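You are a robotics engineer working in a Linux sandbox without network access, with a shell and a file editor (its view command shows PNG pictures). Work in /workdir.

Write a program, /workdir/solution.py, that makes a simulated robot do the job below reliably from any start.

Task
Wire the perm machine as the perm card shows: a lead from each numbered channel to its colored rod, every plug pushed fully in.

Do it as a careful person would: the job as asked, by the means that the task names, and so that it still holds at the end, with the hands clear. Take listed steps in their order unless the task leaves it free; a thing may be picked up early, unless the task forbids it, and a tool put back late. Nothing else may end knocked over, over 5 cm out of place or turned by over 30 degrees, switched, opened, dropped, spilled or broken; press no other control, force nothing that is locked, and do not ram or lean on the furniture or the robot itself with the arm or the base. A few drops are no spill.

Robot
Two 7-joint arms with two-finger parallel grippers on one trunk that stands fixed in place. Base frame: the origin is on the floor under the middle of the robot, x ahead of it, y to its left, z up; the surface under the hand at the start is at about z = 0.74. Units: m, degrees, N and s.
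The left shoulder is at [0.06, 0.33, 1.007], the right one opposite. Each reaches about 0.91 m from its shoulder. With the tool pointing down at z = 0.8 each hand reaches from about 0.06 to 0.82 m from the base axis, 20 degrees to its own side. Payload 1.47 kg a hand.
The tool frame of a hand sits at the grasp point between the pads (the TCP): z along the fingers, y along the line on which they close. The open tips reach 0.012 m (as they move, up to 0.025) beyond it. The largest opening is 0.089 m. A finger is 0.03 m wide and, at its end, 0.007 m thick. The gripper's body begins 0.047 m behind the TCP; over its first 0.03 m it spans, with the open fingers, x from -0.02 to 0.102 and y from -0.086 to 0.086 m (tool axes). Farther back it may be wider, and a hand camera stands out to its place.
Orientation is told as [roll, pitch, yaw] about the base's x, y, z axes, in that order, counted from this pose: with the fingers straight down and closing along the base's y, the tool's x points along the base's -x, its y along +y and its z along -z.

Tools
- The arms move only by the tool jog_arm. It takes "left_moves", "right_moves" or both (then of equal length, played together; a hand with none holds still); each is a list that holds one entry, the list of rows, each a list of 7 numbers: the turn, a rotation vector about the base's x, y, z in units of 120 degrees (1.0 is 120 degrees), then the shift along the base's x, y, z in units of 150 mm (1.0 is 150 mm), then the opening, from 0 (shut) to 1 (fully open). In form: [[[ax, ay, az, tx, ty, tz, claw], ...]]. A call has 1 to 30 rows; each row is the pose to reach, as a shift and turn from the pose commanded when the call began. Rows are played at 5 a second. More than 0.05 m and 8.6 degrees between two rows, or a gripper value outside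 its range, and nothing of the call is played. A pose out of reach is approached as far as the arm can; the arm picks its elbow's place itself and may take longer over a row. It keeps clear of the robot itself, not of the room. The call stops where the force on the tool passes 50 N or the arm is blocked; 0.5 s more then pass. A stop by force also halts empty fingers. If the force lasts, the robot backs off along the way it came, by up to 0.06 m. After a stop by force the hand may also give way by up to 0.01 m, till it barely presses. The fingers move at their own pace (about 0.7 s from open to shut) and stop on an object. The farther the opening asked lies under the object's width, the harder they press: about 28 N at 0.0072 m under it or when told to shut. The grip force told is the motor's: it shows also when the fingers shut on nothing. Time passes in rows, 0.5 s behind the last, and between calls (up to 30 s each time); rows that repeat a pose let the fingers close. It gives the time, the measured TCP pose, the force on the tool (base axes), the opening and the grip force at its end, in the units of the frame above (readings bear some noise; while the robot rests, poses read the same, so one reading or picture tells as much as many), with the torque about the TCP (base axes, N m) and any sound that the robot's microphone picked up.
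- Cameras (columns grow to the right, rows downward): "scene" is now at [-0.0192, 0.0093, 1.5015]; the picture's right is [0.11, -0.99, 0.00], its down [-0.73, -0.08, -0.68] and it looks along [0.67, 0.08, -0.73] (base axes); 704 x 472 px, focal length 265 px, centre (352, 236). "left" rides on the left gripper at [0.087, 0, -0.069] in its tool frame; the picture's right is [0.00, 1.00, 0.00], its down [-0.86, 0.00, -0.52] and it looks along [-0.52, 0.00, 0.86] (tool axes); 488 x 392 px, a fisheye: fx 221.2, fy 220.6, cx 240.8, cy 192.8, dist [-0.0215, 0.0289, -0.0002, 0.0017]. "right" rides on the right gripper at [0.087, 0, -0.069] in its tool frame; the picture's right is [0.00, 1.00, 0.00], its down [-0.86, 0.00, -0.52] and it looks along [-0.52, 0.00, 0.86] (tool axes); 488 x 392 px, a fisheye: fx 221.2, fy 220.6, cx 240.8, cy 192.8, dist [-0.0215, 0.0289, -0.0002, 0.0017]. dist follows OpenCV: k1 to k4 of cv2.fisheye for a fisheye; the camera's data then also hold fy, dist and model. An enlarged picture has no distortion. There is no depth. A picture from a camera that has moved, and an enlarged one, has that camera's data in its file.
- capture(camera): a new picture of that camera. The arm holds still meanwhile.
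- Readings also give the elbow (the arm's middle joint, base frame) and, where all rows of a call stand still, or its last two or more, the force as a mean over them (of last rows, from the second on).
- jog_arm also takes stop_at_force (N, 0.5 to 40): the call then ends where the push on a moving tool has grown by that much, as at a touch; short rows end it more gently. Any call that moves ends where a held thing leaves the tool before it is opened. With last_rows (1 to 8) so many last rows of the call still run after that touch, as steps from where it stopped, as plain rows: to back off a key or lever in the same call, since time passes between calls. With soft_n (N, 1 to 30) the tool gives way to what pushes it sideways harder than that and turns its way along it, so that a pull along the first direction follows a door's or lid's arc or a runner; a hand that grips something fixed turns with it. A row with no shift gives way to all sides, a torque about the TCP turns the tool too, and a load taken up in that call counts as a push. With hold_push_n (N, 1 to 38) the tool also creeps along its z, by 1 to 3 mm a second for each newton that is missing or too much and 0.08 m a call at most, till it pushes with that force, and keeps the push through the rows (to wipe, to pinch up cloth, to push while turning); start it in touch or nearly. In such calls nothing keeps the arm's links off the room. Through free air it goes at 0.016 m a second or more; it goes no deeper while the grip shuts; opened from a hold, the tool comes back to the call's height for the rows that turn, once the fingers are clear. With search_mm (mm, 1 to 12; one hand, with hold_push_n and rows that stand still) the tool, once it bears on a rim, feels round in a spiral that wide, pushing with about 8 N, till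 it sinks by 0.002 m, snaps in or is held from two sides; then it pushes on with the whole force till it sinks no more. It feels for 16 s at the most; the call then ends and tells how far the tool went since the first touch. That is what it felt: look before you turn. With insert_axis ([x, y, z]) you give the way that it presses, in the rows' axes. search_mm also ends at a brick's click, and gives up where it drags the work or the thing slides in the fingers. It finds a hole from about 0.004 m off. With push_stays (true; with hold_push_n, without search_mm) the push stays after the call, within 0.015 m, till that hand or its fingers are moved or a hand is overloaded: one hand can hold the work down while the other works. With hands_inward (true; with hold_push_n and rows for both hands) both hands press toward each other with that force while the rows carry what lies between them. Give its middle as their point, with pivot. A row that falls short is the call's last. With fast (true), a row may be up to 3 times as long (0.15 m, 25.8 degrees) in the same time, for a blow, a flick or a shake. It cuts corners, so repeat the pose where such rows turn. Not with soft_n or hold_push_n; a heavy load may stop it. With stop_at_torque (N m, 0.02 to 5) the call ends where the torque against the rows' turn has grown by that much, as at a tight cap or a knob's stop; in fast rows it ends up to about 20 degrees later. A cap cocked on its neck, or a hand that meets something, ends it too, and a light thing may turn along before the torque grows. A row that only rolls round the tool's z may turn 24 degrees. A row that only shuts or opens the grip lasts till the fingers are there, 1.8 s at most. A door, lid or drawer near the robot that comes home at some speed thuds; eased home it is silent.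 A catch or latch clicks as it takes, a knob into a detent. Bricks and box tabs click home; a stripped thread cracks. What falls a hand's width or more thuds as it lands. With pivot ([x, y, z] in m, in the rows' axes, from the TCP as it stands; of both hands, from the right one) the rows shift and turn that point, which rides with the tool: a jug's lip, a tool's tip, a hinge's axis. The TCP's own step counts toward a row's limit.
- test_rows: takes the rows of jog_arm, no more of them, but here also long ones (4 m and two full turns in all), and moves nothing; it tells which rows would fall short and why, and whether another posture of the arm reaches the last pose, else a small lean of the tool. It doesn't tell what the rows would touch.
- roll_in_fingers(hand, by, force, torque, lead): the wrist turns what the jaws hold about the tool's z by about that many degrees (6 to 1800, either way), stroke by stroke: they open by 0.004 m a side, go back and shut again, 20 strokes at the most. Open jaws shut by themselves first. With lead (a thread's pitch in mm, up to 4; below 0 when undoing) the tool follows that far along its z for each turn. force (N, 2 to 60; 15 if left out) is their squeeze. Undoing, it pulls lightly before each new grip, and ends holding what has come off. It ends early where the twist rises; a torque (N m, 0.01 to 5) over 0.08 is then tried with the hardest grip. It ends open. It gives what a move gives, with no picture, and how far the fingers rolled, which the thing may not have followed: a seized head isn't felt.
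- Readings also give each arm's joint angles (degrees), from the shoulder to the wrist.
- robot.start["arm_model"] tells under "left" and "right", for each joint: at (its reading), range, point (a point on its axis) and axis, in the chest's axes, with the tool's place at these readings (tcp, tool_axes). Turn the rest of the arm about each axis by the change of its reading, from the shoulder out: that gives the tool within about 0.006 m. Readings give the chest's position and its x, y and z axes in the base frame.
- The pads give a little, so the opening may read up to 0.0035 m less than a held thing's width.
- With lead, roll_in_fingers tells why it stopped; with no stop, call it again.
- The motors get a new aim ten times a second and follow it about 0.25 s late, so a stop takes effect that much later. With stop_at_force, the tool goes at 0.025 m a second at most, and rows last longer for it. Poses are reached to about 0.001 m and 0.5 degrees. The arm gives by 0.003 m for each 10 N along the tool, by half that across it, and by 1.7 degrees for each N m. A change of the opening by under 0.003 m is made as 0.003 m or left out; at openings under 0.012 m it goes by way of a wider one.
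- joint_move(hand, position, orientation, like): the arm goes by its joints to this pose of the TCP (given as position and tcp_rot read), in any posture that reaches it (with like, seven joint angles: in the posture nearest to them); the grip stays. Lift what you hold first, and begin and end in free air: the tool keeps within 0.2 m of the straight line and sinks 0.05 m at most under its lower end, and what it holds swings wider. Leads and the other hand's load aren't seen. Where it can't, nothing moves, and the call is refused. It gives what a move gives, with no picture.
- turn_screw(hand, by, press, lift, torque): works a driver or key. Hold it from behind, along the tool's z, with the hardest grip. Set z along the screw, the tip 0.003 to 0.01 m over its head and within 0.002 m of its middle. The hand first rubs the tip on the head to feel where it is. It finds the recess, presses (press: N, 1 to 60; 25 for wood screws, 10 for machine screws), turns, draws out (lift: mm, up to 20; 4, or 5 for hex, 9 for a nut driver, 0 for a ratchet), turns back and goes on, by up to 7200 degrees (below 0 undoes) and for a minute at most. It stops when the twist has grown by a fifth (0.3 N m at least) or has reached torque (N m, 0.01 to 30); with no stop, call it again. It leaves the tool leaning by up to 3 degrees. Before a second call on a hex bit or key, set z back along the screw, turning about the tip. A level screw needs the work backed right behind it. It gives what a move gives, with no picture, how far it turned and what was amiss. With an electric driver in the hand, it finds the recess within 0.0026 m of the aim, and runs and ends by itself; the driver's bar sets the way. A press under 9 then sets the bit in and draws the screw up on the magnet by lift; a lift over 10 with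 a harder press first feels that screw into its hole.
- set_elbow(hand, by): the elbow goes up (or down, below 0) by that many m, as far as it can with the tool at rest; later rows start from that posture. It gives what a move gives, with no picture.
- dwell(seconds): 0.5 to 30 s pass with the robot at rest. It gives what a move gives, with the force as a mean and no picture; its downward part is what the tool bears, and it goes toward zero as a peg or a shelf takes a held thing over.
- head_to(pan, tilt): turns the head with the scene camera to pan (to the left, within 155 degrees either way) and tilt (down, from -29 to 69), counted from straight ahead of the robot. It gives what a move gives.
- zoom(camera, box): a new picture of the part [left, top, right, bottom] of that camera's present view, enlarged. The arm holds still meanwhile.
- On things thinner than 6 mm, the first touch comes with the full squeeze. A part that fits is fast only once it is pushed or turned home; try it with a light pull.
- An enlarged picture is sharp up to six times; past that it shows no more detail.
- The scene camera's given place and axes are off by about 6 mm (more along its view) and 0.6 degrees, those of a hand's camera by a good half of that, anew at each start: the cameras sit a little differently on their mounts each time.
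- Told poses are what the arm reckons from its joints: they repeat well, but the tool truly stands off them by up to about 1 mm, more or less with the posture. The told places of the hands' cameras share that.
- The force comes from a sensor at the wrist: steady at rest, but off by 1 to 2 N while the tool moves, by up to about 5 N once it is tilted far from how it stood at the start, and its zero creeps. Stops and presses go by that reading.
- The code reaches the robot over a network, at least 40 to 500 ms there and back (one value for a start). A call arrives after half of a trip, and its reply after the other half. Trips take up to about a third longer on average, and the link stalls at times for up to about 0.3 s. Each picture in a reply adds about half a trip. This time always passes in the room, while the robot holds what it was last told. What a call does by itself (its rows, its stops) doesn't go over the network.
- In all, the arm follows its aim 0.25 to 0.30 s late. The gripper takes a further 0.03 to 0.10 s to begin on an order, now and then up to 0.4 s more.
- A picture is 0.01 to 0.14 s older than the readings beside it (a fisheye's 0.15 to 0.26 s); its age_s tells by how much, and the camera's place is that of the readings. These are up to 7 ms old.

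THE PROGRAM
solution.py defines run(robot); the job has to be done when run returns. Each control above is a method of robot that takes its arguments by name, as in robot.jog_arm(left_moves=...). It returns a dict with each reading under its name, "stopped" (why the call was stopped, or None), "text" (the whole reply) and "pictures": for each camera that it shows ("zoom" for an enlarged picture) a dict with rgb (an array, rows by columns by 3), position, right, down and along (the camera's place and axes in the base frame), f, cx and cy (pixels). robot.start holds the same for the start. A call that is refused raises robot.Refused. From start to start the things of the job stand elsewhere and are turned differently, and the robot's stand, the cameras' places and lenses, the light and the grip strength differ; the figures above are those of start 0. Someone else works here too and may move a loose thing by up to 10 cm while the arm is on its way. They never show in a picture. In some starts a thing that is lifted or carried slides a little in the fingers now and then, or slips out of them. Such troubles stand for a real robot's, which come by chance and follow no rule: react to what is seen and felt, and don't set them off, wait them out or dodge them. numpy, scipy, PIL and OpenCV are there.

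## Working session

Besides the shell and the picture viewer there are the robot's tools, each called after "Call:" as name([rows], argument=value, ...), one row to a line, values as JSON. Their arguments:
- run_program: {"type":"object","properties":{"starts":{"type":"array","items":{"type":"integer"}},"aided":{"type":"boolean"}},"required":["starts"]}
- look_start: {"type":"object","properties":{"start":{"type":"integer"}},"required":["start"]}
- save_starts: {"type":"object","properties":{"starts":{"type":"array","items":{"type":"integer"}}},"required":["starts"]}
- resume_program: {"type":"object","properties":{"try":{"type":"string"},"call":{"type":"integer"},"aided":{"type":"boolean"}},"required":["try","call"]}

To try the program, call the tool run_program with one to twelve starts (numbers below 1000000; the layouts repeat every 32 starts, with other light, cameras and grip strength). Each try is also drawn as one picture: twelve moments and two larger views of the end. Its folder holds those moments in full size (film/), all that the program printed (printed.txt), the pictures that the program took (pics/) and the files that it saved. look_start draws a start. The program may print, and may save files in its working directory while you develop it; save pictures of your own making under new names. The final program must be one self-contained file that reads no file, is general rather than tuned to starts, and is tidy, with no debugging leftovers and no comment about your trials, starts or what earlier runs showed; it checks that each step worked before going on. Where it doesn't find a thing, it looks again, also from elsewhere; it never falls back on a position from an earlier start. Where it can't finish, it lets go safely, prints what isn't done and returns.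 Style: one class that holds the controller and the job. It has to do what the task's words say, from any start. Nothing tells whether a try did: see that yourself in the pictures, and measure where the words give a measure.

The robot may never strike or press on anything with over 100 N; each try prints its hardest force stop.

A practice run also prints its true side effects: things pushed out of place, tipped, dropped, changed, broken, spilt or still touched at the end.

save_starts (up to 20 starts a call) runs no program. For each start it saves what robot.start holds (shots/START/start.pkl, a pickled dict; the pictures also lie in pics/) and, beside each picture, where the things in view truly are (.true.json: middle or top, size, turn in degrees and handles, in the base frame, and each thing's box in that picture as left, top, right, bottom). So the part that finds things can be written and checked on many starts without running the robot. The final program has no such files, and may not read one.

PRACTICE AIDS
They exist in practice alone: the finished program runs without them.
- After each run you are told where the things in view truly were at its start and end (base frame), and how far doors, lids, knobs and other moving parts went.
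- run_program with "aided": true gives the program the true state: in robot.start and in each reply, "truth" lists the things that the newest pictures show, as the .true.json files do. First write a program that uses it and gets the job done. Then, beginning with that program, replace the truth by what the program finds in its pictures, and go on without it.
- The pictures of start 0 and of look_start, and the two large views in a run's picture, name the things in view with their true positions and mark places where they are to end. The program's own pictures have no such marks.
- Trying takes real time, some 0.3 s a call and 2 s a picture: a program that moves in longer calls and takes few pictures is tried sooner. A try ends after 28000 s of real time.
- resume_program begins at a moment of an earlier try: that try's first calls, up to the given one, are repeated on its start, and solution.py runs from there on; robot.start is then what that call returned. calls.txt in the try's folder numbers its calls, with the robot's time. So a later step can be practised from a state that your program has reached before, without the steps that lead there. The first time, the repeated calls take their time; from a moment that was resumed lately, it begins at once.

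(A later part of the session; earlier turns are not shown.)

```bash
cd /workdir && cat src/00_head.py src/10_motion.py src/20_pictures.py
```

```text
"""Wire the perm machine: one lead from each channel to the rod that the perm card names.

The left hand serves the channels and the right hand the rods. For each lead both hands
take a plug, prove with a light tug that the two belong together, and push them home.
"""
from contextlib import suppress
from functools import cache, partial
from itertools import product
from types import SimpleNamespace as Record

import cv2
import numpy as np
from scipy import ndimage
from scipy.optimize import least_squares, linear_sum_assignment
from scipy.spatial.transform import Rotation

HANDS = ("left", "right")
OTHER = {"left": "right", "right": "left"}
OUTWARD = {"left": 1.0, "right": -1.0}
UP = np.array([0.0, 0.0, 1.0])
TOOL_DOWN = np.diag([-1.0, 1.0, -1.0])
POSTURE = [-15, -25, 0, 120, 0, 85, -105]   # joint angles with the elbow up and the wrist far from its stops

# Sizes of the equipment and the hands, in m.
TABLE = 0.74
JACKS = 7
JACK_HEIGHT = 0.04
MACHINE_HEIGHT = 0.12
PLUG_RADIUS = 0.007
SHOULDER = 0.014        # from the middle of a plug's body to either end of the body
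TAIL = 0.024            # from the middle of a plug's body to where the cord begins
PIN = 0.010
CORD = 0.004
FULL_OPENING = 0.0888
LOOSE_OPENING = 0.021   # clears a plug, but not much more
RUN_UP = 0.07           # a plug is drawn this far before it is laid down
FINGER_HALF = 0.015
FINGER_END = 0.007
FINGER_TIP = 0.0255     # beyond the TCP, near the opening that holds a plug
HAND_BACK = 0.022       # the gripper's body stands out this far on the side away from the camera
HAND_CAMERA = np.array([0.087, 0.0, -0.069])
LEFT_SHOULDER = np.array([0.06, 0.33, 1.007])
WRIST_BEHIND = 0.247    # from the TCP to the wrist joint, along the tool
WRIST_ASIDE = 0.076     # and across it
STRETCH = (0.155, 0.635)    # from shoulder to wrist, with the elbow neither folded up nor straight

# Forces, in N.
TOUCH = 2.0
SNAG = 6.0              # a carried plug's cord that pulls this hard is caught on something


class PermWiring:
    """The controller and the job."""

    class Setback(Exception):
        """A step did not work; the job goes on from a fresh look at the table."""

    def __init__(self, robot):
        self.robot = robot
        self.reply = robot.start
        self.aim = {hand: self.pose(hand) for hand in HANDS}
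        self.opening = {hand: self.width(hand) for hand in HANDS}
        self.held = dict.fromkeys(HANDS)
        self.last_held = dict.fromkeys(HANDS)
        self.mount = {camera: np.zeros(6) for camera in HANDS + ("scene",)}
        self.rows = {}
        self.rod_of = []
        self.seated = {hand: set() for hand in HANDS}
        self.proud = set()
        self.jack_error = {hand: np.zeros(3) for hand in HANDS}
        self.table = None
        self.table_edge = None
        self.cord_length = None
        self.strangers = []
        self.tries = []
        self.snapped = False
        self.idle = 0

    # ------------------------------------------------------------------ geometry

    @staticmethod
    def way(heading):
        """The level unit vector of a heading in degrees."""
        return np.array([np.cos(np.radians(heading)), np.sin(np.radians(heading)), 0.0])

    @staticmethod
    def heading(vector):
        return float(np.degrees(np.arctan2(vector[1], vector[0])))

    @staticmethod
    def wrap(angle):
        return (angle + 180.0) % 360.0 - 180.0

    @staticmethod
    def turn(vector):
        """The matrix of a rotation vector in degrees."""
        return Rotation.from_rotvec(vector, degrees=True).as_matrix()

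    @staticmethod
    def turn_between(start, end):
        return Rotation.from_matrix(end @ start.T).as_rotvec(degrees=True)

    def tool(self, heading, roll=0.0):
        """Tool axes for a plug that points along a heading: fingers down, camera over the cord."""
        return self.turn(self.way(heading) * roll) @ self.turn(UP * heading) @ TOOL_DOWN

    @staticmethod
    @cache
    def hand_points(opening):
        """Points on the hull of the hand, in tool axes."""
        pad, knuckle = opening / 2, 0.053 + 0.42 * opening
        # Each part runs from one cross-section (x from, x to, y from, y to, z) to another.
        parts = [((-FINGER_HALF, FINGER_HALF, pad, pad + FINGER_END, FINGER_TIP),
                  (-FINGER_HALF, FINGER_HALF, pad, pad + FINGER_END, -0.015)),
                 ((-0.012, 0.012, pad, pad + 0.013, 0.010), (-0.015, 0.015, pad, pad + 0.018, -0.021)),
                 ((-0.009, 0.009, pad, pad + 0.018, -0.018), (-0.009, 0.009, 0.03, knuckle, -0.042)),
                 ((-0.009, 0.009, 0.03, knuckle, -0.042), (-0.009, 0.009, 0.03, 0.052, -0.075)),
                 ((-HAND_BACK, HAND_BACK, 0.0, 0.051, -0.047), (-HAND_BACK, HAND_BACK, 0.0, 0.051, -0.11)),
                 ((-0.040, 0.040, 0.0, 0.020, -0.077), (-0.040, 0.040, 0.0, 0.020, -0.15)),
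                 ((-0.028, 0.028, 0.0, 0.032, -0.077), (-0.030, 0.030, 0.0, 0.046, -0.15)),
                 ((0.070, 0.102, 0.0, 0.014, -0.055), (0.070, 0.102, 0.0, 0.014, -0.095))]
        grid = np.array(list(product(np.linspace(0, 1, 5), repeat=3)))
        u, v, t = grid[(np.abs(grid - 0.5) == 0.5).sum(1) >= 2].T
        points = []
        for near, far in parts:
            x0, x1, y0, y1, z = np.outer(near, 1 - t) + np.outer(far, t)
            points.append(np.column_stack([x0 + (x1 - x0) * u, y0 + (y1 - y0) * v, z]))
        points = np.vstack(points)
        return np.vstack([points, points * [1, -1, 1]])

    def blocks(self):
        """The machine, the rack and the seated plugs as boxes: origin, axes, low corner, high corner."""
        for hand, row in self.rows.items():
            axes = self.turn(UP * row.heading)
            half = np.linalg.norm(row.jacks[0] - row.jacks[-1]) / 2
            if hand == "left":
                parts = [(0.0, 0.2, half + 0.036, MACHINE_HEIGHT - JACK_HEIGHT)]
            else:
                parts = [(0.0, 0.15, half + 0.015, 0.015), (-0.004, 0.15, half + 0.024, 0.012 - JACK_HEIGHT)]
            for front, back, side, top in parts:
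                yield row.middle, axes, (front, -side, -JACK_HEIGHT), (back, side, top)
            for k in self.seated[hand]:
                yield row.jacks[k], axes, (-SHOULDER - TAIL, -PLUG_RADIUS, -PLUG_RADIUS), (0, PLUG_RADIUS, PLUG_RADIUS)

    def room(self, place, axes, opening):
        """How far a hand in this pose keeps from the blocks."""
        points, least = place + self.hand_points(round(opening, 3)) @ axes.T, np.inf
        for origin, frame, low, high in self.blocks():
            local = (points - origin) @ frame
            gaps = np.maximum(low - local, local - high)
            least = min(least, (np.linalg.norm(np.maximum(gaps, 0), axis=1) + np.minimum(gaps.max(1), 0)).min())
        return least

    @staticmethod
    def stretch(hand, place, axes):
        """How far the wrist is from the shoulder in a pose."""
        offset = LEFT_SHOULDER * [1, OUTWARD[hand], 1] - place + axes[:, 2] * WRIST_BEHIND
        return np.hypot(offset @ axes[:, 2], np.linalg.norm(offset @ axes[:, :2]) - WRIST_ASIDE)

    def is_open(self, hand, pose, opening, gap):
        """Whether a pose is within easy reach and keeps a gap from the blocks."""
        return STRETCH[0] < self.stretch(hand, *pose) < STRETCH[1] and self.room(*pose, opening) > gap

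    def bench(self, back=0.0, left=0.0):
        """A point on the table, measured from midway between the two rows of jacks."""
        middle, heading = (self.rows["left"].middle + self.rows["right"].middle) / 2, self.rows["left"].heading
        return np.append(middle[:2], TABLE) - self.way(heading) * back + self.way(heading + 90) * left

    def on_bench(self, points):
        """The back and left measures of points, as bench() takes them."""
        local = (points - self.bench()) @ self.turn(UP * self.rows["left"].heading)
        return -local[..., 0], local[..., 1]

    def burial(self, points, jacks=None):
        """How deep points lie within the area that cords wired to some jacks (by hand), or to all, hang over."""
        back, left = self.on_bench(points)
        depth = 0.25 - back
        for hand in HANDS:
            served = self.rows[hand].jacks[list(jacks[hand] if jacks else range(JACKS))]
            edge = (self.on_bench(served)[1] * OUTWARD[hand]).max() + 0.04 - 0.8 * np.maximum(back - 0.1, 0)
            depth = np.minimum(depth, edge - left * OUTWARD[hand])
        return depth

    def inset(self, point):
        """How far a point lies within the table's edge."""
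        return cv2.pointPolygonTest(np.float32(self.table_edge[:, :2]), (float(point[0]), float(point[1])), True)

    def across(self, hand):
        """The heading along the rows toward a hand's own side."""
        return self.rows[hand].heading + 90 * OUTWARD[hand]

    # ------------------------------------------------------------------ motion

    def pose(self, hand):
        turned = Rotation.from_euler("xyz", self.reply[hand + "_tcp_rot"], degrees=True)
        return np.array(self.reply[hand + "_position"], float), turned.as_matrix() @ TOOL_DOWN

    def force(self, hand):
        return np.array(self.reply[hand + "_ft_force"], float)

    def width(self, hand):
        return float(self.reply[hand + "_gripper_width"])

    def moves(self, paths):
        """The rows that take each hand through a list of poses."""
        moves = {}
        for hand, path in paths.items():
            place, axes = self.aim[hand]
            claw = float(np.clip(self.opening[hand] / FULL_OPENING, 0, 1))
            moves[hand + "_moves"] = [[[*map(float, self.turn_between(axes, r) / 120),
                                        *map(float, (p - place) / 0.15), claw] for p, r in path]]
        return moves

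    def play(self, paths, **options):
        """One call of jog_arm; tells whether it ran to its end."""
        self.reply = self.robot.jog_arm(**self.moves(paths), **options)
        for hand, path in paths.items():
            if self.reply["stopped"]:
                line = [pose for leg in zip([self.aim[hand], *path], path)
                        for pose in self.between(*leg, np.linspace(0, 1, 9))]
                self.aim[hand] = min(line, key=lambda pose: sum(self.deviation(hand, pose) / [0.001, 0.5]))
                if not self.arrived(hand, self.aim[hand]):
                    self.aim[hand] = self.pose(hand)
            else:
                self.aim[hand] = path[-1]
        self.snapped |= "snap" in self.reply["text"]
        for hand in HANDS:
            if self.held[hand]:
                self.last_held[hand] = self.pose(hand)[0]
                if self.width(hand) < 0.009:
                    self.held[hand] = None
        return not self.reply["stopped"]

    def between(self, start, end, shares):
        spin = self.turn_between(start[1], end[1])
        return [(start[0] + (end[0] - start[0]) * s, self.turn(spin * s) @ start[1]) for s in shares]

    def move(self, goals, step=0.04, rows=1, **options):
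        """Take the hands along straight lines to their goals (place, axes)."""
        start = {hand: self.aim[hand] for hand in goals}
        for hand, (place, axes) in goals.items():
            rows = max(rows, np.linalg.norm(place - start[hand][0]) / step,
                       np.linalg.norm(self.turn_between(start[hand][1], axes)) / 7.0)
        shares = np.linspace(0, 1, int(np.ceil(rows)) + 1)[1:]
        return all(self.play({hand: self.between(start[hand], goal, shares[first:first + 30])
                              for hand, goal in goals.items()}, **options) for first in range(0, len(shares), 30))

    def deviation(self, hand, goal):
        place, axes = self.pose(hand)
        return np.array([np.linalg.norm(place - goal[0]), np.linalg.norm(self.turn_between(axes, goal[1]))])

    def arrived(self, hand, goal):
        return all(self.deviation(hand, goal) < [0.002, 1.2])

    def go(self, goals, step=0.04):
        """A move through free air that has to arrive. Plugs are carried by feel, and set down if they snag."""
        feel = {"stop_at_force": SNAG} if any(self.held[hand] for hand in goals) else {}
        for _ in range(2):
            finished = self.move(goals, step, **feel)
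            if finished and not all(self.arrived(hand, goal) for hand, goal in goals.items()):
                self.move(goals, rows=3)
            goals = {hand: goal for hand, goal in goals.items() if not self.arrived(hand, goal)}
            self.aim.update({hand: self.pose(hand) for hand in goals})
            if not goals:
                return
            if not finished:
                break
        for hand in goals:
            if self.held[hand]:
                self.set_down(hand)
        raise self.Setback(f"the {' and '.join(goals)} hand did not get where it was sent")

    def shifted(self, hand, shift):
        return self.aim[hand][0] + shift, self.aim[hand][1]

    def grip(self, hand, opening, shift=0.0):
        self.opening[hand] = opening
        self.play({hand: [self.shifted(hand, shift)] * 2})

    def line_is_free(self, hand, start, end):
        opening = max(self.opening[hand], self.width(hand))
        rooms = [self.room(*pose, opening) for pose in self.between(start, end, np.linspace(0, 1, 16))]
        return min(rooms) >= min(0.015, rooms[0], rooms[-1]) - 0.001

    def wrist(self, hand, axes):
        """A tool's heading, counted outward within the turn that the wrist can make."""
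        return (self.heading(-axes[:, 0]) * OUTWARD[hand] + 25) % 360 - 25

    def travel(self, goals):
        """Go to the goals, rising first and sinking last where the equipment is in the way."""
        for hand, (place, axes) in goals.items():
            ends = [self.wrist(hand, r) for r in (self.aim[hand][1], axes)]
            if abs(ends[1] - ends[0]) > 170:
                halfway = np.append(self.aim[hand][0][:2], max(self.aim[hand][0][2], TABLE + 0.15))
                self.travel({hand: (halfway, self.tool(np.mean(ends) * OUTWARD[hand]))})
        for lift in np.arange(0, 0.2, 0.02):
            level = {hand: min(self.aim[hand][0][2], goal[0][2]) + lift for hand, goal in goals.items()}
            legs = {hand: [(np.append(p[:2], max(p[2], level[hand])), r) for p, r in (self.aim[hand], goal)]
                    for hand, goal in goals.items()}
            if all(self.line_is_free(hand, *leg) for hand, leg in legs.items()):
                break
        for stage in ({h: leg[0] for h, leg in legs.items()}, {h: leg[1] for h, leg in legs.items()}, goals):
            if any(np.linalg.norm(p - self.aim[h][0]) > 1e-4 or not np.allclose(r, self.aim[h][1], atol=1e-3)
                   for h, (p, r) in stage.items()):
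                self.go(stage)

    def parking(self, hand):
        """A pose in which the arm does not hide the table from the head's camera."""
        return np.array([0.34, 0.02 + 0.42 * OUTWARD[hand], 1.1]), self.tool(90 * OUTWARD[hand])

    def park(self, hands=HANDS):
        """Raise the hands and take them out of the way by the joints, which also keeps the elbows in."""
        lifts = {hand: TABLE + 0.22 - self.aim[hand][0][2] for hand in hands}
        if max(lifts.values()) > 0.001:
            self.move({hand: self.shifted(hand, UP * lift - self.way(0) * 0.2 * lift * (self.aim[hand][0][0] > 0.45))
                       for hand, lift in lifts.items() if lift > 0})
        for hand in hands:
            goal = self.parking(hand)
            if self.arrived(hand, goal):
                continue
            angles = Rotation.from_matrix(goal[1] @ TOOL_DOWN).as_euler("xyz", degrees=True)
            try:
                self.reply = self.robot.joint_move(hand=hand, position=goal[0].tolist(),
                                                   orientation=angles.tolist(), like=POSTURE)
            except self.robot.Refused:
                self.travel({hand: goal})
            self.aim[hand] = goal if self.arrived(hand, goal) else self.pose(hand)

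    # ------------------------------------------------------------------ pictures

    def view(self, camera, picture):
        """A picture with its camera's place and axes (right, down, along) as they are told."""
        place = np.array(picture["position"], float)
        if camera in HANDS:
            tcp, axes = self.pose(camera)
            place = tcp + axes @ HAND_CAMERA
        return Record(camera=camera, rgb=picture["rgb"], f=picture["f"], place=place,
                      centre=np.array([picture["cx"], picture["cy"]]),
                      axes=np.column_stack([picture[name] for name in ("right", "down", "along")]))

    def zoom(self, camera, box):
        """An enlarged picture. A hand first comes to rest, as pictures are older than their readings."""
        if camera in HANDS:
            self.reply = self.robot.dwell(seconds=0.5)
        self.reply = {**self.reply, **self.robot.zoom(camera=camera, box=[int(edge) for edge in box])}
        return self.view(camera, self.reply["pictures"]["zoom"])

    def eye(self, view, mount=None):
        """The place and axes of a view's camera, corrected for how it sits on its mount."""
        mount = self.mount[view.camera] if mount is None else mount
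        return view.place + view.axes @ mount[:3], view.axes @ self.turn(mount[3:])

    def project(self, view, points, mount=None):
        place, axes = self.eye(view, mount)
        local = (points - place) @ axes
        return view.centre + view.f * local[..., :2] / np.maximum(local[..., 2:], 1e-3)

    def sheet(self, views, middle, right, down, size, grain):
        """Lay pictures on a plane; grain is the size of a pixel there."""
        columns, lines = (int(length / grain) | 1 for length in size)
        sheet = Record(right=right, down=down, grain=grain, eye=self.eye(views[0])[0],
                       origin=middle - (right * (columns - 1) + down * (lines - 1)) * grain / 2)
        points = self.point(sheet, np.dstack(np.meshgrid(np.arange(columns), np.arange(lines))))
        total, weights = np.zeros((lines, columns, 3), np.float32), np.zeros((lines, columns), np.float32)
        for view in views:
            pixels = np.float32(self.project(view, points) - 0.5)
            inside = np.minimum(pixels, np.array(view.rgb.shape[1::-1]) - 1 - pixels).min(2)
            weight = np.clip(inside, 0, 30) ** 2
            total += weight[..., None] * cv2.remap(np.float32(view.rgb), pixels, None, cv2.INTER_LINEAR)
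            weights += weight
        sheet.seen, sheet.rgb = weights > 0, total / np.maximum(weights, 1e-6)[..., None]
        return sheet

    def level_sheet(self, views, middle, heading, size, grain):
        """A view from above, with the heading pointing up."""
        return self.sheet(views, middle, self.way(heading - 90), -self.way(heading), size, grain)

    @staticmethod
    def point(sheet, pixels):
        pixels = np.asarray(pixels, float)
        return sheet.origin + sheet.grain * (pixels[..., :1] * sheet.right + pixels[..., 1:] * sheet.down)

    @staticmethod
    def pixel(sheet, points):
        offset = points - sheet.origin
        return np.stack([offset @ sheet.right, offset @ sheet.down], -1) / sheet.grain

    @staticmethod
    def sample(image, pixels):
        return ndimage.map_coordinates(image, [pixels[..., 1], pixels[..., 0]], order=1, mode="nearest")

    @staticmethod
    def around(image, radius):
        """The image as it is at twelve places on a circle round each pixel."""
        return np.array([cv2.warpAffine(image, np.float32([[1, 0, radius * np.cos(a)], [0, 1, radius * np.sin(a)]]),
                                        image.shape[::-1]) for a in np.arange(12) * np.pi / 6])

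    def spots(self, image, radius, blur):
        """How much darker each pixel is than the darkest part of a circle round it."""
        level = np.log(cv2.GaussianBlur(image, (0, 0), blur) + 10)
        return np.sort(self.around(level, radius), 0)[:4].mean(0) - level

    def scene_views(self, points, span=0.62):
        """Enlarged pictures from the head that together cover the points."""
        whole = self.view("scene", self.robot.capture(camera="scene")["pictures"]["scene"])
        frame = np.array(whole.rgb.shape[1::-1], float)
        pixels = np.clip(self.project(whole, points), 0, frame)
        tile = np.minimum(frame / frame[0] * whole.f * span, frame)
        low, high = pixels.min(0), pixels.max(0)
        counts = np.maximum(np.ceil((high - low - 0.08 * tile) / (0.92 * tile)), 1).astype(int)
        starts = [np.linspace(a, b - t, n) if n > 1 else [(a + b - t) / 2]
                  for a, b, t, n in zip(low, high, tile, counts)]
        corners = [np.clip(corner, 0, frame - tile) for corner in product(*starts)]
        return [self.zoom("scene", [*corner, *(corner + tile)]) for corner in corners]
```

```bash
cd /workdir && cat src/30_equipment.py src/40_table.py
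```

```text
    # ------------------------------------------------------------------ machine, rods and card

    @staticmethod
    def even_row(points, values, spans, slack):
        """The strongest set of JACKS evenly spaced points, from left to right, or None."""
        best, found, shares = 0.0, None, np.linspace(0, 1, JACKS)[:, None]
        for start in points:
            offsets = points - start
            lengths = np.linalg.norm(offsets, axis=1)
            for offset in offsets[(lengths > spans[0]) & (lengths < spans[1]) & (offsets[:, 0] > abs(offsets[:, 1]))]:
                distances = np.linalg.norm((start + shares * offset)[:, None] - points, axis=2)
                nearest, errors = distances.argmin(1), distances.min(1) / slack
                score = np.exp(np.log(values[nearest]).mean() - (errors ** 2).mean())
                if errors.max() < 1 and score > best:
                    best, found = score, nearest
        return found

    def row_of(self, jacks):
        return Record(jacks=jacks, middle=jacks.mean(0), heading=self.heading(jacks[0] - jacks[-1]) - 90)

    def spot_rows(self, views):
        """The jacks of the machine (dark discs) and of the rods (dark dots in colour), roughly."""
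        sheet = self.level_sheet(views, np.array([0.65, 0.05, TABLE + JACK_HEIGHT]), 0, (1.3, 0.6), 0.001)
        smooth = cv2.GaussianBlur(sheet.rgb, (0, 0), 1)
        coloured = np.median(self.around(1 - smooth.min(2) / (smooth.max(2) + 1), 6), 0) > 0.12
        rows = {}
        for hand, score in (("left", self.spots(sheet.rgb.mean(2), 12, 3.0)),
                            ("right", self.spots(sheet.rgb.max(2), 6, 1.2) * coloured)):
            lines, columns = np.nonzero((score == ndimage.maximum_filter(score, 9)) & (score > 0.2))
            order = np.argsort(-score[lines, columns])[:200]
            pixels = np.column_stack([columns, lines])[order]
            found = self.even_row(pixels, score[lines, columns][order], (180, 330), 5)
            if found is None:
                return None
            rows[hand] = self.row_of(self.point(sheet, pixels[found]))
        return rows

    def read_card(self, views, rods):
        """For each channel, counted from the left as it is numbered, which rod has the card's colour."""
        ahead, right = self.way(rods.heading), self.way(rods.heading - 90)
        sheet = self.sheet(views, rods.middle + ahead * 0.18 + UP * 0.06, right, -UP, (0.8, 0.3), 0.001)
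        level = np.log(cv2.GaussianBlur(sheet.rgb, (0, 0), 0.8) + 15)
        slope = np.hypot(cv2.Sobel(level, -1, 1, 0), cv2.Sobel(level, -1, 0, 1)).max(2) / 8
        for limit in (0.035, 0.05, 0.025):
            labels, _ = ndimage.label(ndimage.binary_opening((slope < limit) & sheet.seen, iterations=2))
            patches = []
            for k, box in enumerate(ndimage.find_objects(labels), 1):
                inside = labels[box] == k
                pixels = np.argwhere(inside)[:, ::-1] + [box[1].start, box[0].start]
                middle, size, _ = cv2.minAreaRect(np.float32(pixels))
                if (6 < min(size) < 40 and 40 < max(size) < 130 and inside.shape[0] > inside.shape[1]
                        and len(pixels) > 0.8 * size[0] * size[1]):
                    patches.append((middle, len(pixels), np.median(sheet.rgb[box][inside], 0)))
            if len(patches) < JACKS:
                continue
            middles, areas, colours = map(np.array, zip(*patches))
            tints = np.log(colours + 15) - np.log(colours + 15).mean(1, keepdims=True)
            unlike = np.linalg.norm(tints - np.median(tints, 0), axis=1) + 0.02
            found = self.even_row(middles, areas * unlike, (180, 420), 9)
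            if found is None:
                continue
            top = self.level_sheet(views, rods.middle + ahead * 0.012 + UP * 0.008, rods.heading, (0.4, 0.03), 0.001)
            seen = [np.median(top.rgb[10:21, int(j) - 3:int(j) + 4].reshape(-1, 3), 0)
                    for j in self.pixel(top, rods.jacks)[:, 0]]
            rod_tints = np.log(np.add(seen, 15)) - np.log(np.add(seen, 15)).mean(1, keepdims=True)
            cost = np.linalg.norm((tints[found] - tints[found].mean(0))[:, None] - (rod_tints - rod_tints.mean(0)), axis=2)
            rod_of = linear_sum_assignment(cost)[1]
            if (cost.argmin(1) == rod_of).sum() >= JACKS - 1:
                return rod_of.tolist()
        return None

    def find_equipment(self):
        """The rows of jacks, roughly, the card's wiring, and the view in which they were seen."""
        area = np.array([[x, y, z] for x, z in ((0.42, TABLE), (0.95, TABLE + 0.2)) for y in (-0.5, 0.55)])
        for pan, tilt in ((5, 52), (0, 46), (15, 50), (-12, 50)):
            self.reply = self.robot.head_to(pan=pan, tilt=tilt)
            views = self.scene_views(area)
            rows = self.spot_rows(views)
            rod_of = rows and self.read_card(views, rows["right"])
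            if rod_of:
                return rows, rod_of, views[0]
        raise self.Setback("the machine, the rods and the card were not all found")

    def finger_edges(self, hand, views):
        """Where the outline of the open fingertips is seen: points in tool axes, pixels and normals."""
        place, axes = self.pose(hand)
        view = views[-1]
        image = np.mean([np.float32(v.rgb).mean(2) for v in views], 0)
        points, inner = [], []
        for side, t in product((1, -1), np.linspace(0, 1, 7)):
            for (x, y, z), inward in (((FINGER_HALF, 0.0475 + 0.003 * t, 0.012), (0, 0, -1)),
                                      ((FINGER_HALF, 0.0514, 0.009 - 0.005 * t), (0, -1, 0)),
                                      ((0.010 - 0.020 * t, 0.0444, 0.011), (0, 1, 0))):
                points.append([x, y * side, z])
                inner.append(np.multiply(inward, [1, side, 1]))
        points, inner = np.array(points), np.array(inner)
        runs = np.tile([[0, 1, 0], [0, 0, 1], [1, 0, 0]], (len(points) // 3, 1))

        def at(local, mount):
            return self.project(view, place + local @ axes.T, mount)

        def normals(mount):
            tangent = at(points + runs * 0.001, mount) - at(points, mount)
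            normal = tangent[:, ::-1] * [1, -1] / np.linalg.norm(tangent, axis=1, keepdims=True)
            return normal * np.sign(((at(points, mount) - at(points + inner * 0.001, mount)) * normal).sum(1))[:, None]

        normal, smooth = normals(np.zeros(6)), np.log(cv2.GaussianBlur(image, (0, 0), 1.5) + 40)
        trials = [np.append(shift, [0, 0, 0]) for shift in product(np.arange(-0.009, 0.0091, 0.001), repeat=3)]
        pixels = np.array([at(points, mount) for mount in trials]) - 0.5
        contrast = self.sample(smooth, pixels + 2 * normal) - self.sample(smooth, pixels - 2 * normal)
        start = pixels[contrast.mean(1).argmax()]
        steps = np.linspace(-4, 4, 33)
        profile = self.sample(image, start[:, None] + steps[:, None] * normal[:, None])
        low, high = profile[:, :5].mean(1, keepdims=True), profile[:, -5:].mean(1, keepdims=True)
        edge = 4 - 8 * np.clip((profile - low) / np.maximum(high - low, 1), 0, 1).mean(1)
        good = (high > 1.5 * low)[:, 0]
        return (place + points @ axes.T)[good], (start + edge[:, None] * normal + 0.5)[good], normal[good]

    def jack_marks(self, hand, view, row):
        """The pixels at which a view shows round dark spots of a jack's size."""
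        grain = (0.009 if hand == "left" else 0.003) / 12
        sheet = self.sheet([view], row.middle, self.way(row.heading - 90), -UP, (0.34, 0.11), grain)
        bright = sheet.rgb.max(2)
        score = self.spots(bright, 19, 4.0) * ndimage.minimum_filter(sheet.seen, 45)
        distance, marks = np.hypot(*np.mgrid[-24:25, -24:25]), [[-1e3, -1e3]]
        for i, j in np.argwhere((score == ndimage.maximum_filter(score, 25)) & (score > 0.35)):
            near = cv2.getRectSubPix(bright, (49, 49), (int(j), int(i)))
            low, high = np.percentile(near[distance < 9], 25), np.percentile(near[abs(distance - 18) < 2], 40)
            labels, _ = ndimage.label(ndimage.binary_fill_holes((near < (low + high) / 2) & (distance < 22)))
            spot = (labels == labels[24, 24]) & (labels > 0)
            if not 200 < spot.sum() < 800:
                continue
            pixels = np.argwhere(spot)[:, ::-1]
            spread = np.sqrt(np.linalg.eigvalsh(np.cov(pixels.T)))
            if spread[0] > 0.6 * spread[1] and spot.sum() > 0.93 * 4 * np.pi * spread.prod():
                marks.append(self.project(view, self.point(sheet, pixels.mean(0) + [j - 24, i - 24])))
        return np.array(marks)

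    def fit_row(self, hand, views, fingers):
        """The row of jacks and the camera's mount that explain the views, or None."""
        row, shares = self.rows[hand], np.linspace(0, 1, JACKS)[:, None]
        points, pixels, normals = fingers
        marks = [self.jack_marks(hand, view, row) for view in views]

        def misses(jacks, mount):
            offsets = [self.project(view, jacks, mount)[..., None, :] - found for view, found in zip(views, marks)]
            return np.array([np.take_along_axis(o, (o ** 2).sum(-1, keepdims=True).argmin(-2, keepdims=True), -2)[..., 0, :]
                             for o in offsets])

        def jacks(unknown):
            return unknown[6:9] + shares * (unknown[9:] - unknown[6:9])

        def errors(unknown, used):
            outline = ((self.project(views[-1], points, unknown[:6]) - pixels) * normals).sum(1)
            return np.concatenate([outline, misses(jacks(unknown), unknown[:6])[used].ravel(),
                                   unknown[:3] / 0.01, unknown[3:6] / 0.1, (unknown[8::3] - TABLE - JACK_HEIGHT) / 0.0002])

        across = np.arange(-0.03, 0.031, 0.002)
        shifts = np.array(list(product(across, across, (-0.005, 0.0, 0.005))))
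        votes = np.exp(-(misses(row.jacks + shifts[:, None], np.zeros(6)) ** 2).sum(-1) / 50).sum((0, 2))
        unknown = np.concatenate([np.zeros(6), *(row.jacks[[0, -1]] + shifts[votes.argmax()])])
        for slack in (9, 3):
            used = np.linalg.norm(misses(jacks(unknown), unknown[:6]), axis=-1) < slack
            unknown = least_squares(errors, unknown, args=(used,), loss="soft_l1", f_scale=0.5,
                                    x_scale=[0.001] * 3 + [0.2] * 3 + [0.001] * 6).x
        if len(points) < 25 or used.sum() < 12 or not used.any(0).all() or np.abs(unknown[:3]).max() > 0.015:
            return None
        return self.row_of(jacks(unknown) * [1, 1, 0] + UP * (TABLE + JACK_HEIGHT)), unknown[:6]

    def measure_row(self, hand, higher):
        """Measure a row of jacks, and how the hand's camera sits, from several places before the row."""
        row, views = self.rows[hand], []
        self.opening[hand] = FULL_OPENING
        for across, back, up in ((0.09, 0.12, 0.07), (0.06, 0.07, 0.06), (0.0, 0.11, 0.10),
                                 (-0.06, 0.07, 0.06), (-0.09, 0.12, 0.07)):
            place = row.middle + self.way(row.heading + 90) * across * OUTWARD[hand] - self.way(row.heading) * back
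            self.travel({hand: (place + UP * (up + higher), self.tool(row.heading))})
            views.append(self.zoom(hand, [120, 120, 360, 360]))
        fitted = self.fit_row(hand, views, self.finger_edges(hand, views))
        if fitted:
            self.rows[hand], self.mount[hand] = fitted
        return bool(fitted)

    def learn_equipment(self):
        """Find the equipment from the head, measure it with the hands, and correct the head's camera by it."""
        self.park()
        self.rows, rod_of, view = self.find_equipment()
        pixels = self.project(view, np.vstack([self.rows[hand].jacks for hand in HANDS]))
        for hand in HANDS:
            measured = self.measure_row(hand, 0.0) or self.measure_row(hand, 0.02)
            self.park()
            if not measured:
                raise self.Setback("a row of jacks could not be measured")
        jacks = np.vstack([self.rows[hand].jacks for hand in HANDS])

        def errors(mount):
            misses = (self.project(view, jacks, mount) - pixels) / view.f / 0.001
            return np.concatenate([misses.ravel(), mount[:3] / 0.005, mount[3:] / 0.4])

        self.mount["scene"] = least_squares(errors, np.zeros(6), x_scale=[0.001] * 3 + [0.1] * 3).x
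        self.rod_of = rod_of

    # ------------------------------------------------------------------ leads on the table

    def table_sheet(self, views, middle, size, grain):
        """The table from above, marked where it is bare, dark like a plug or light like a cord."""
        sheet = self.level_sheet(views, np.append(middle[:2], TABLE + PLUG_RADIUS), 0, size, grain)
        hidden = np.uint8(~sheet.seen)
        for origin, axes, low, high in self.blocks():
            corners = origin + np.array(list(product(*zip(np.subtract(low, 0.002), np.add(high, 0.002))))) @ axes.T
            above = sheet.eye[2] - sheet.origin[2]
            scale = above / np.clip(sheet.eye[2] - corners[:, 2:], 0.02, above)
            shadow = self.pixel(sheet, sheet.eye + (corners - sheet.eye) * scale)
            cv2.fillConvexPoly(hidden, cv2.convexHull(np.int32(shadow)), 1)
        sheet.seen, sheet.top = hidden == 0, np.ones_like(hidden)
        if self.table_edge is not None:
            sheet.top = cv2.fillConvexPoly(0 * sheet.top, np.int32(np.round(self.pixel(sheet, self.table_edge))), 1)
        sheet.top = sheet.top > 0
        rgb = cv2.GaussianBlur(sheet.rgb, (0, 0), 0.6) + 2
        colour = np.median(rgb[sheet.seen & sheet.top], 0) if (sheet.seen & sheet.top).any() else np.ones(3)
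        ratio = np.log(rgb / colour)
        level = ratio.mean(2)
        bare = (np.abs(ratio - level[..., None]).max(2) < 0.1) & (np.abs(level) < 0.6) & sheet.seen & sheet.top
        sheet.bare = ndimage.binary_erosion(bare, iterations=int(0.002 / grain))

        def smooth(image):
            small = cv2.resize(np.float32(image), None, fx=grain / 0.004, fy=grain / 0.004, interpolation=cv2.INTER_AREA)
            return cv2.resize(cv2.GaussianBlur(small, (0, 0), 5), image.shape[::-1])

        ratio -= (smooth(sheet.bare * level) / (smooth(sheet.bare) + 1e-3))[..., None]
        brightness = np.exp(ratio[..., colour.argmax()])
        dark = np.clip((0.68 - brightness) / 0.2, 0, 1)
        if grain < 0.0008 and colour.max() > 1.15 * colour.min():
            # Seen from near, a shadow keeps the table's tint and a plug does not.
            grey = cv2.GaussianBlur(ratio[..., colour.argmin()] - ratio[..., colour.argmax()], (0, 0), 1)
            grey = np.clip(2.5 * grey / np.log(colour.max() / colour.min()) - 0.75, 0, 1)
            dark = 0.35 * dark + 0.65 * grey * np.clip((0.9 - brightness) / 0.2, 0, 1)
        sheet.light = np.float32(np.clip(ratio[..., colour.argmin()], -0.3, None) * sheet.seen * sheet.top)
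        # A plug may go on under a cord, and past the table's edge.
        bridged = cv2.morphologyEx(np.float32(dark), cv2.MORPH_CLOSE, np.ones((int(0.008 / grain),) * 2))
        beyond = np.clip((0.75 - rgb.max(2) / colour.max()) / 0.5, 0, 0.5)
        sheet.dark = np.float32(np.where(sheet.top, np.where(sheet.light > 0.3, 0.7 * bridged, dark), beyond) * sheet.seen)
        return sheet

    def outline(self, sheet, place, heading, grow=0.0):
        """The silhouette of a plug as convex polygons, in pixels from its middle."""
        ray, angles = place - sheet.eye, np.arange(16)[:, None] * np.pi / 8
        circle = self.way(heading + 90) * np.cos(angles) + UP * np.sin(angles)
        for part in (((SHOULDER + grow, PLUG_RADIUS), (-SHOULDER - grow, PLUG_RADIUS)),
                     ((-SHOULDER, 0.004), (-TAIL - grow, 0.0028))):
            points = np.vstack([self.way(heading) * along + (radius + grow) * circle for along, radius in part])
            points -= points[:, 2:] * ray / ray[2]
            yield cv2.convexHull(np.float32(self.pixel(sheet, sheet.origin + points)))[:, 0]

    def pattern(self, sheet, place, heading):
        """A filter that gives 1 on a dark plug with nothing dark round it."""
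        half, stamps = int(0.034 / sheet.grain), []
        for grow in (0.0, 0.003):
            fine = np.zeros((8 * half + 4,) * 2, np.uint8)
            for polygon in self.outline(sheet, place, heading, grow):
                cv2.fillConvexPoly(fine, np.int32(((polygon + half + 0.5) * 4 - 0.5) * 16), 255, cv2.LINE_8, 4)
            stamps.append(np.float32(cv2.resize(fine, (2 * half + 1,) * 2, interpolation=cv2.INTER_AREA)))
        inside, rim = stamps[0], stamps[1] - stamps[0]
        return inside / inside.sum() - 0.6 * rim / rim.sum()

    def fit_plug(self, sheet, dark, place, headings, reach):
        """The plug that fits best near a place."""
        half, centre = int(0.034 / sheet.grain) + int(reach / sheet.grain), np.round(self.pixel(sheet, place))
        patch = cv2.getRectSubPix(dark, (2 * half + 1,) * 2, tuple(centre))
        scores = np.array([cv2.matchTemplate(patch, self.pattern(sheet, place, h), cv2.TM_CCORR) for h in headings])
        excess = np.clip(scores - scores.max() + 0.02, 0, None)
        labels, _ = ndimage.label(excess)
        peak = np.array(ndimage.center_of_mass(excess * (labels == labels.flat[scores.argmax()])))
        return Record(place=self.point(sheet, centre + peak[:0:-1] - (scores.shape[1] - 1) / 2), score=scores.max(),
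                      heading=self.wrap(float(np.interp(peak[0], np.arange(len(headings)), headings))))

    def has_cord(self, sheet, plug):
        behind = (plug.place - np.linspace(0.027, 0.036, 4)[:, None, None] * self.way(plug.heading)
                  + np.linspace(-0.004, 0.004, 9)[:, None] * self.way(plug.heading + 90))
        return self.sample(sheet.light, self.pixel(sheet, behind)).max(1).mean() > 0.3

    def find_plugs(self, sheet):
        """The loose plugs on a sheet: dark, of the right shape, and with a cord at the thin end."""
        middle, headings = self.point(sheet, np.array(sheet.dark.shape[::-1]) / 2), np.arange(0, 360, 10)
        dark, plugs = sheet.dark.copy(), []
        score = np.zeros_like(dark)
        for heading in headings:
            score = np.maximum(score, cv2.filter2D(dark, -1, self.pattern(sheet, middle, heading)))
        peaks = np.argwhere((score == ndimage.maximum_filter(score, int(0.009 / sheet.grain))) & (score > 0.42))
        for peak in peaks[np.argsort(-score[tuple(peaks.T)])][:40]:
            rough = self.fit_plug(sheet, dark, self.point(sheet, peak[::-1]), headings, 0.008)
            for heading in (rough.heading, rough.heading + 180) if rough.score > 0.45 else ():
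                plug = self.fit_plug(sheet, dark, rough.place, heading + np.arange(-20, 21, 10), 0.008)
                plug = self.fit_plug(sheet, dark, plug.place, plug.heading + np.arange(-10, 11, 2), 0.003)
                if plug.score > 0.55 and self.has_cord(sheet, plug):
                    plugs.append(plug)
                    for polygon in self.outline(sheet, plug.place, plug.heading):
                        cv2.fillConvexPoly(dark, np.int32(np.round(polygon + self.pixel(sheet, plug.place))), 0.2)
                    break
        return plugs

    @staticmethod
    def cord_prices(sheet, count=24):
        """For each direction and pixel, how unlike a cord that runs that way the sheet is."""
        half = int(0.009 / sheet.grain)
        y, x = np.mgrid[-half:half + 1, -half:half + 1] * sheet.grain
        ridges = []
        for angle in np.arange(count) * np.pi / count:
            along, across = x * np.cos(angle) + y * np.sin(angle), y * np.cos(angle) - x * np.sin(angle)
            core, flank = (np.exp(-(along / 0.004) ** 2 / 2 - (across / width) ** 2 / 2) for width in (0.001, 0.003))
            ridges.append(cv2.filter2D(sheet.light, -1, np.float32(core / core.sum() - 0.7 * flank / flank.sum())))
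        usual = np.percentile(np.max(ridges, 0)[sheet.light > 0.45], 75)
        return 3 * np.clip(1 - np.array(ridges) / np.float32(usual), 0, 1) ** 2

    def trace_cords(self, sheet, plugs, stride=0.004):
        """Follow smooth light lines from each plug: {(plug, plug reached): [(cost, length), ...]}."""
        prices = self.cord_prices(sheet)
        count, lines, columns = prices.shape
        tails = self.pixel(sheet, np.array([plug.place - self.way(plug.heading) * TAIL for plug in plugs]))
        pins = self.pixel(sheet, sheet.origin + sheet.grain * np.array([self.way(plug.heading) for plug in plugs]))
        sides = pins[:, ::-1] * [-1, 1]
        bends, found = np.radians([-24, -14, -7, -3, 0, 3, 7, 14, 24]), {}
        for first in range(len(plugs)):
            ends = tails[first] + np.outer(np.arange(-3, 4) * 0.001 / sheet.grain, sides[first])
            angles, costs = np.full(7, np.arctan2(-pins[first, 1], -pins[first, 0])), np.zeros(7)
            for length in np.arange(stride, 0.75, stride):
                angles = (angles[:, None] + bends).ravel()
                ways = np.column_stack([np.cos(angles), np.sin(angles)])
                ends = np.repeat(ends, len(bends), 0) + ways * stride / sheet.grain
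                j, i = np.clip(np.round(ends), 0, [columns - 1, lines - 1]).astype(int).T
                way = np.round(angles * count / np.pi).astype(int)
                costs = (costs[:, None] + (bends / np.radians(14)) ** 2).ravel() + prices[way % count, i, j]
                order = np.argsort(costs)
                order = order[costs[order] < costs.min() + 20]
                states = ((i * columns + j) * 2 * count + way % (2 * count))[order]
                keep = order[np.sort(np.unique(states, return_index=True)[1])[:700]]
                ends, angles, costs = ends[keep], angles[keep], costs[keep]
                if length < 0.38:
                    continue
                gaps = (tails - ends[:, None]) * sheet.grain
                ahead, aside = (gaps * pins).sum(2), (gaps * sides).sum(2)
                arrived = (np.abs(ahead - 0.003) < 0.0025) & (np.abs(aside) < 0.004) & (ways[keep] @ pins.T > 0.75)
                total = np.where(arrived, costs[:, None] + (aside / 0.002) ** 2, np.inf)
                for second in np.flatnonzero(arrived.any(0)):
                    best = total[:, second].argmin()
                    found.setdefault((first, second), []).append((total[best, second], length + ahead[best, second]))
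        return found

    def pair_plugs(self, sheet, plugs):
        """Group the plugs into leads, which are all equally long."""
        if len(plugs) < 2:
            return []
        traces = self.trace_cords(sheet, plugs)

        def doubts(cord_length):
            table = np.full((len(plugs),) * 2, 300.0)
            for pair, ways in traces.items():
                costs, lengths = np.transpose(ways)
                table[pair] = min(300, (costs + 15 * np.log1p(((lengths - cord_length) / 0.005) ** 2)).min())
            return 0.7 * np.minimum(table, table.T) + 0.3 * np.maximum(table, table.T)

        if self.cord_length is None:
            self.cord_length = min(np.arange(0.4, 0.75, 0.002), key=lambda length: doubts(length).min(1).sum())
        doubt = doubts(self.cord_length)
        places = np.array([plug.place for plug in plugs])
        apart = np.linalg.norm(places[:, None] - places, axis=2)
        doubt += 1000 * (apart > self.cord_length + 2 * TAIL + 0.02) + 20 * (apart < 0.3)
        for one, other in self.strangers:
            near = np.outer(*(np.linalg.norm(places - place, axis=1) < 0.03 for place in (one, other)))
            doubt += 500 * (near | near.T)

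        @cache
        def best(rest):
            if len(rest) < 2:
                return 200 * len(rest), ()
            options = [(200 + best(rest[1:])[0], best(rest[1:])[1])]
            for k in range(1, len(rest)):
                cost, pairs = best(rest[1:k] + rest[k + 1:])
                options.append((cost + doubt[rest[0], rest[k]], pairs + ((rest[0], rest[k]),)))
            return min(options)

        return [Record(plugs=dict(zip(HANDS, sorted((plugs[a], plugs[b]), key=lambda plug: -plug.place[1]))),
                       doubt=doubt[a, b]) for a, b in best(tuple(range(len(plugs))))[1]]

    def search(self, known):
        """Look over the table with the hands' cameras for plugs that are not among the known ones."""
        found = []
        for hand in HANDS:
            for back, left in ((0.1, 0.18), (0.1, 0.42), (0.26, 0.42), (0.26, 0.18)):
                spot = self.bench(back, left * OUTWARD[hand])
                self.travel({hand: (spot + UP * 0.22, self.tool(self.across(hand)))})
                sheet = self.table_sheet([self.zoom(hand, [130, 10, 350, 230])], spot, (0.4, 0.4), 0.001)
                found += [plug for plug in self.find_plugs(sheet) if self.on_bench(plug.place)[0] > 0]
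            self.park()
        for plug in sorted(found, key=lambda plug: -plug.score):
            if all(np.linalg.norm(plug.place - other.place) > 0.02 for other in known):
                known = known + [plug]
        return known

    def find_edge(self, sheet):
        """The outline of the table's top."""
        wide = cv2.findNonZero(cv2.erode(np.uint8(sheet.bare), np.ones((25, 25))))
        if wide is None:
            raise self.Setback("the table was not seen")
        top = cv2.fillConvexPoly(np.zeros(sheet.bare.shape, np.uint8), cv2.convexHull(wide), 1)
        return self.point(sheet, cv2.convexHull(cv2.findNonZero(cv2.dilate(top, np.ones((27, 27)))))[:, 0])

    def survey(self):
        """With the arms out of the way, find the loose plugs and the leads that they form."""
        self.park()
        views = self.scene_views(np.array([self.bench(back, left) for back in (-0.05, 0.39) for left in (-0.55, 0.55)]))
        extent = (self.bench(0.17), (1.3, 0.56), 0.001)
        if self.table_edge is None:
            self.table_edge = self.find_edge(self.table_sheet(views, *extent))
        sheet = self.table = self.table_sheet(views, *extent)
        sheet.plugs = self.find_plugs(sheet)[:2 * JACKS + 2]
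        if len(sheet.plugs) < self.loose():
            sheet.plugs = self.search(sheet.plugs)[:self.loose()]
        for plug in sheet.plugs:
            plug.side, plug.far_end = HANDS[int(self.on_bench(plug.place)[1] < 0)], None
        leads = self.pair_plugs(sheet, sheet.plugs)
        for lead, hand in product(leads, HANDS):
            lead.plugs[hand].side, lead.plugs[hand].far_end = hand, lead.plugs[OTHER[hand]].place
        return leads
```

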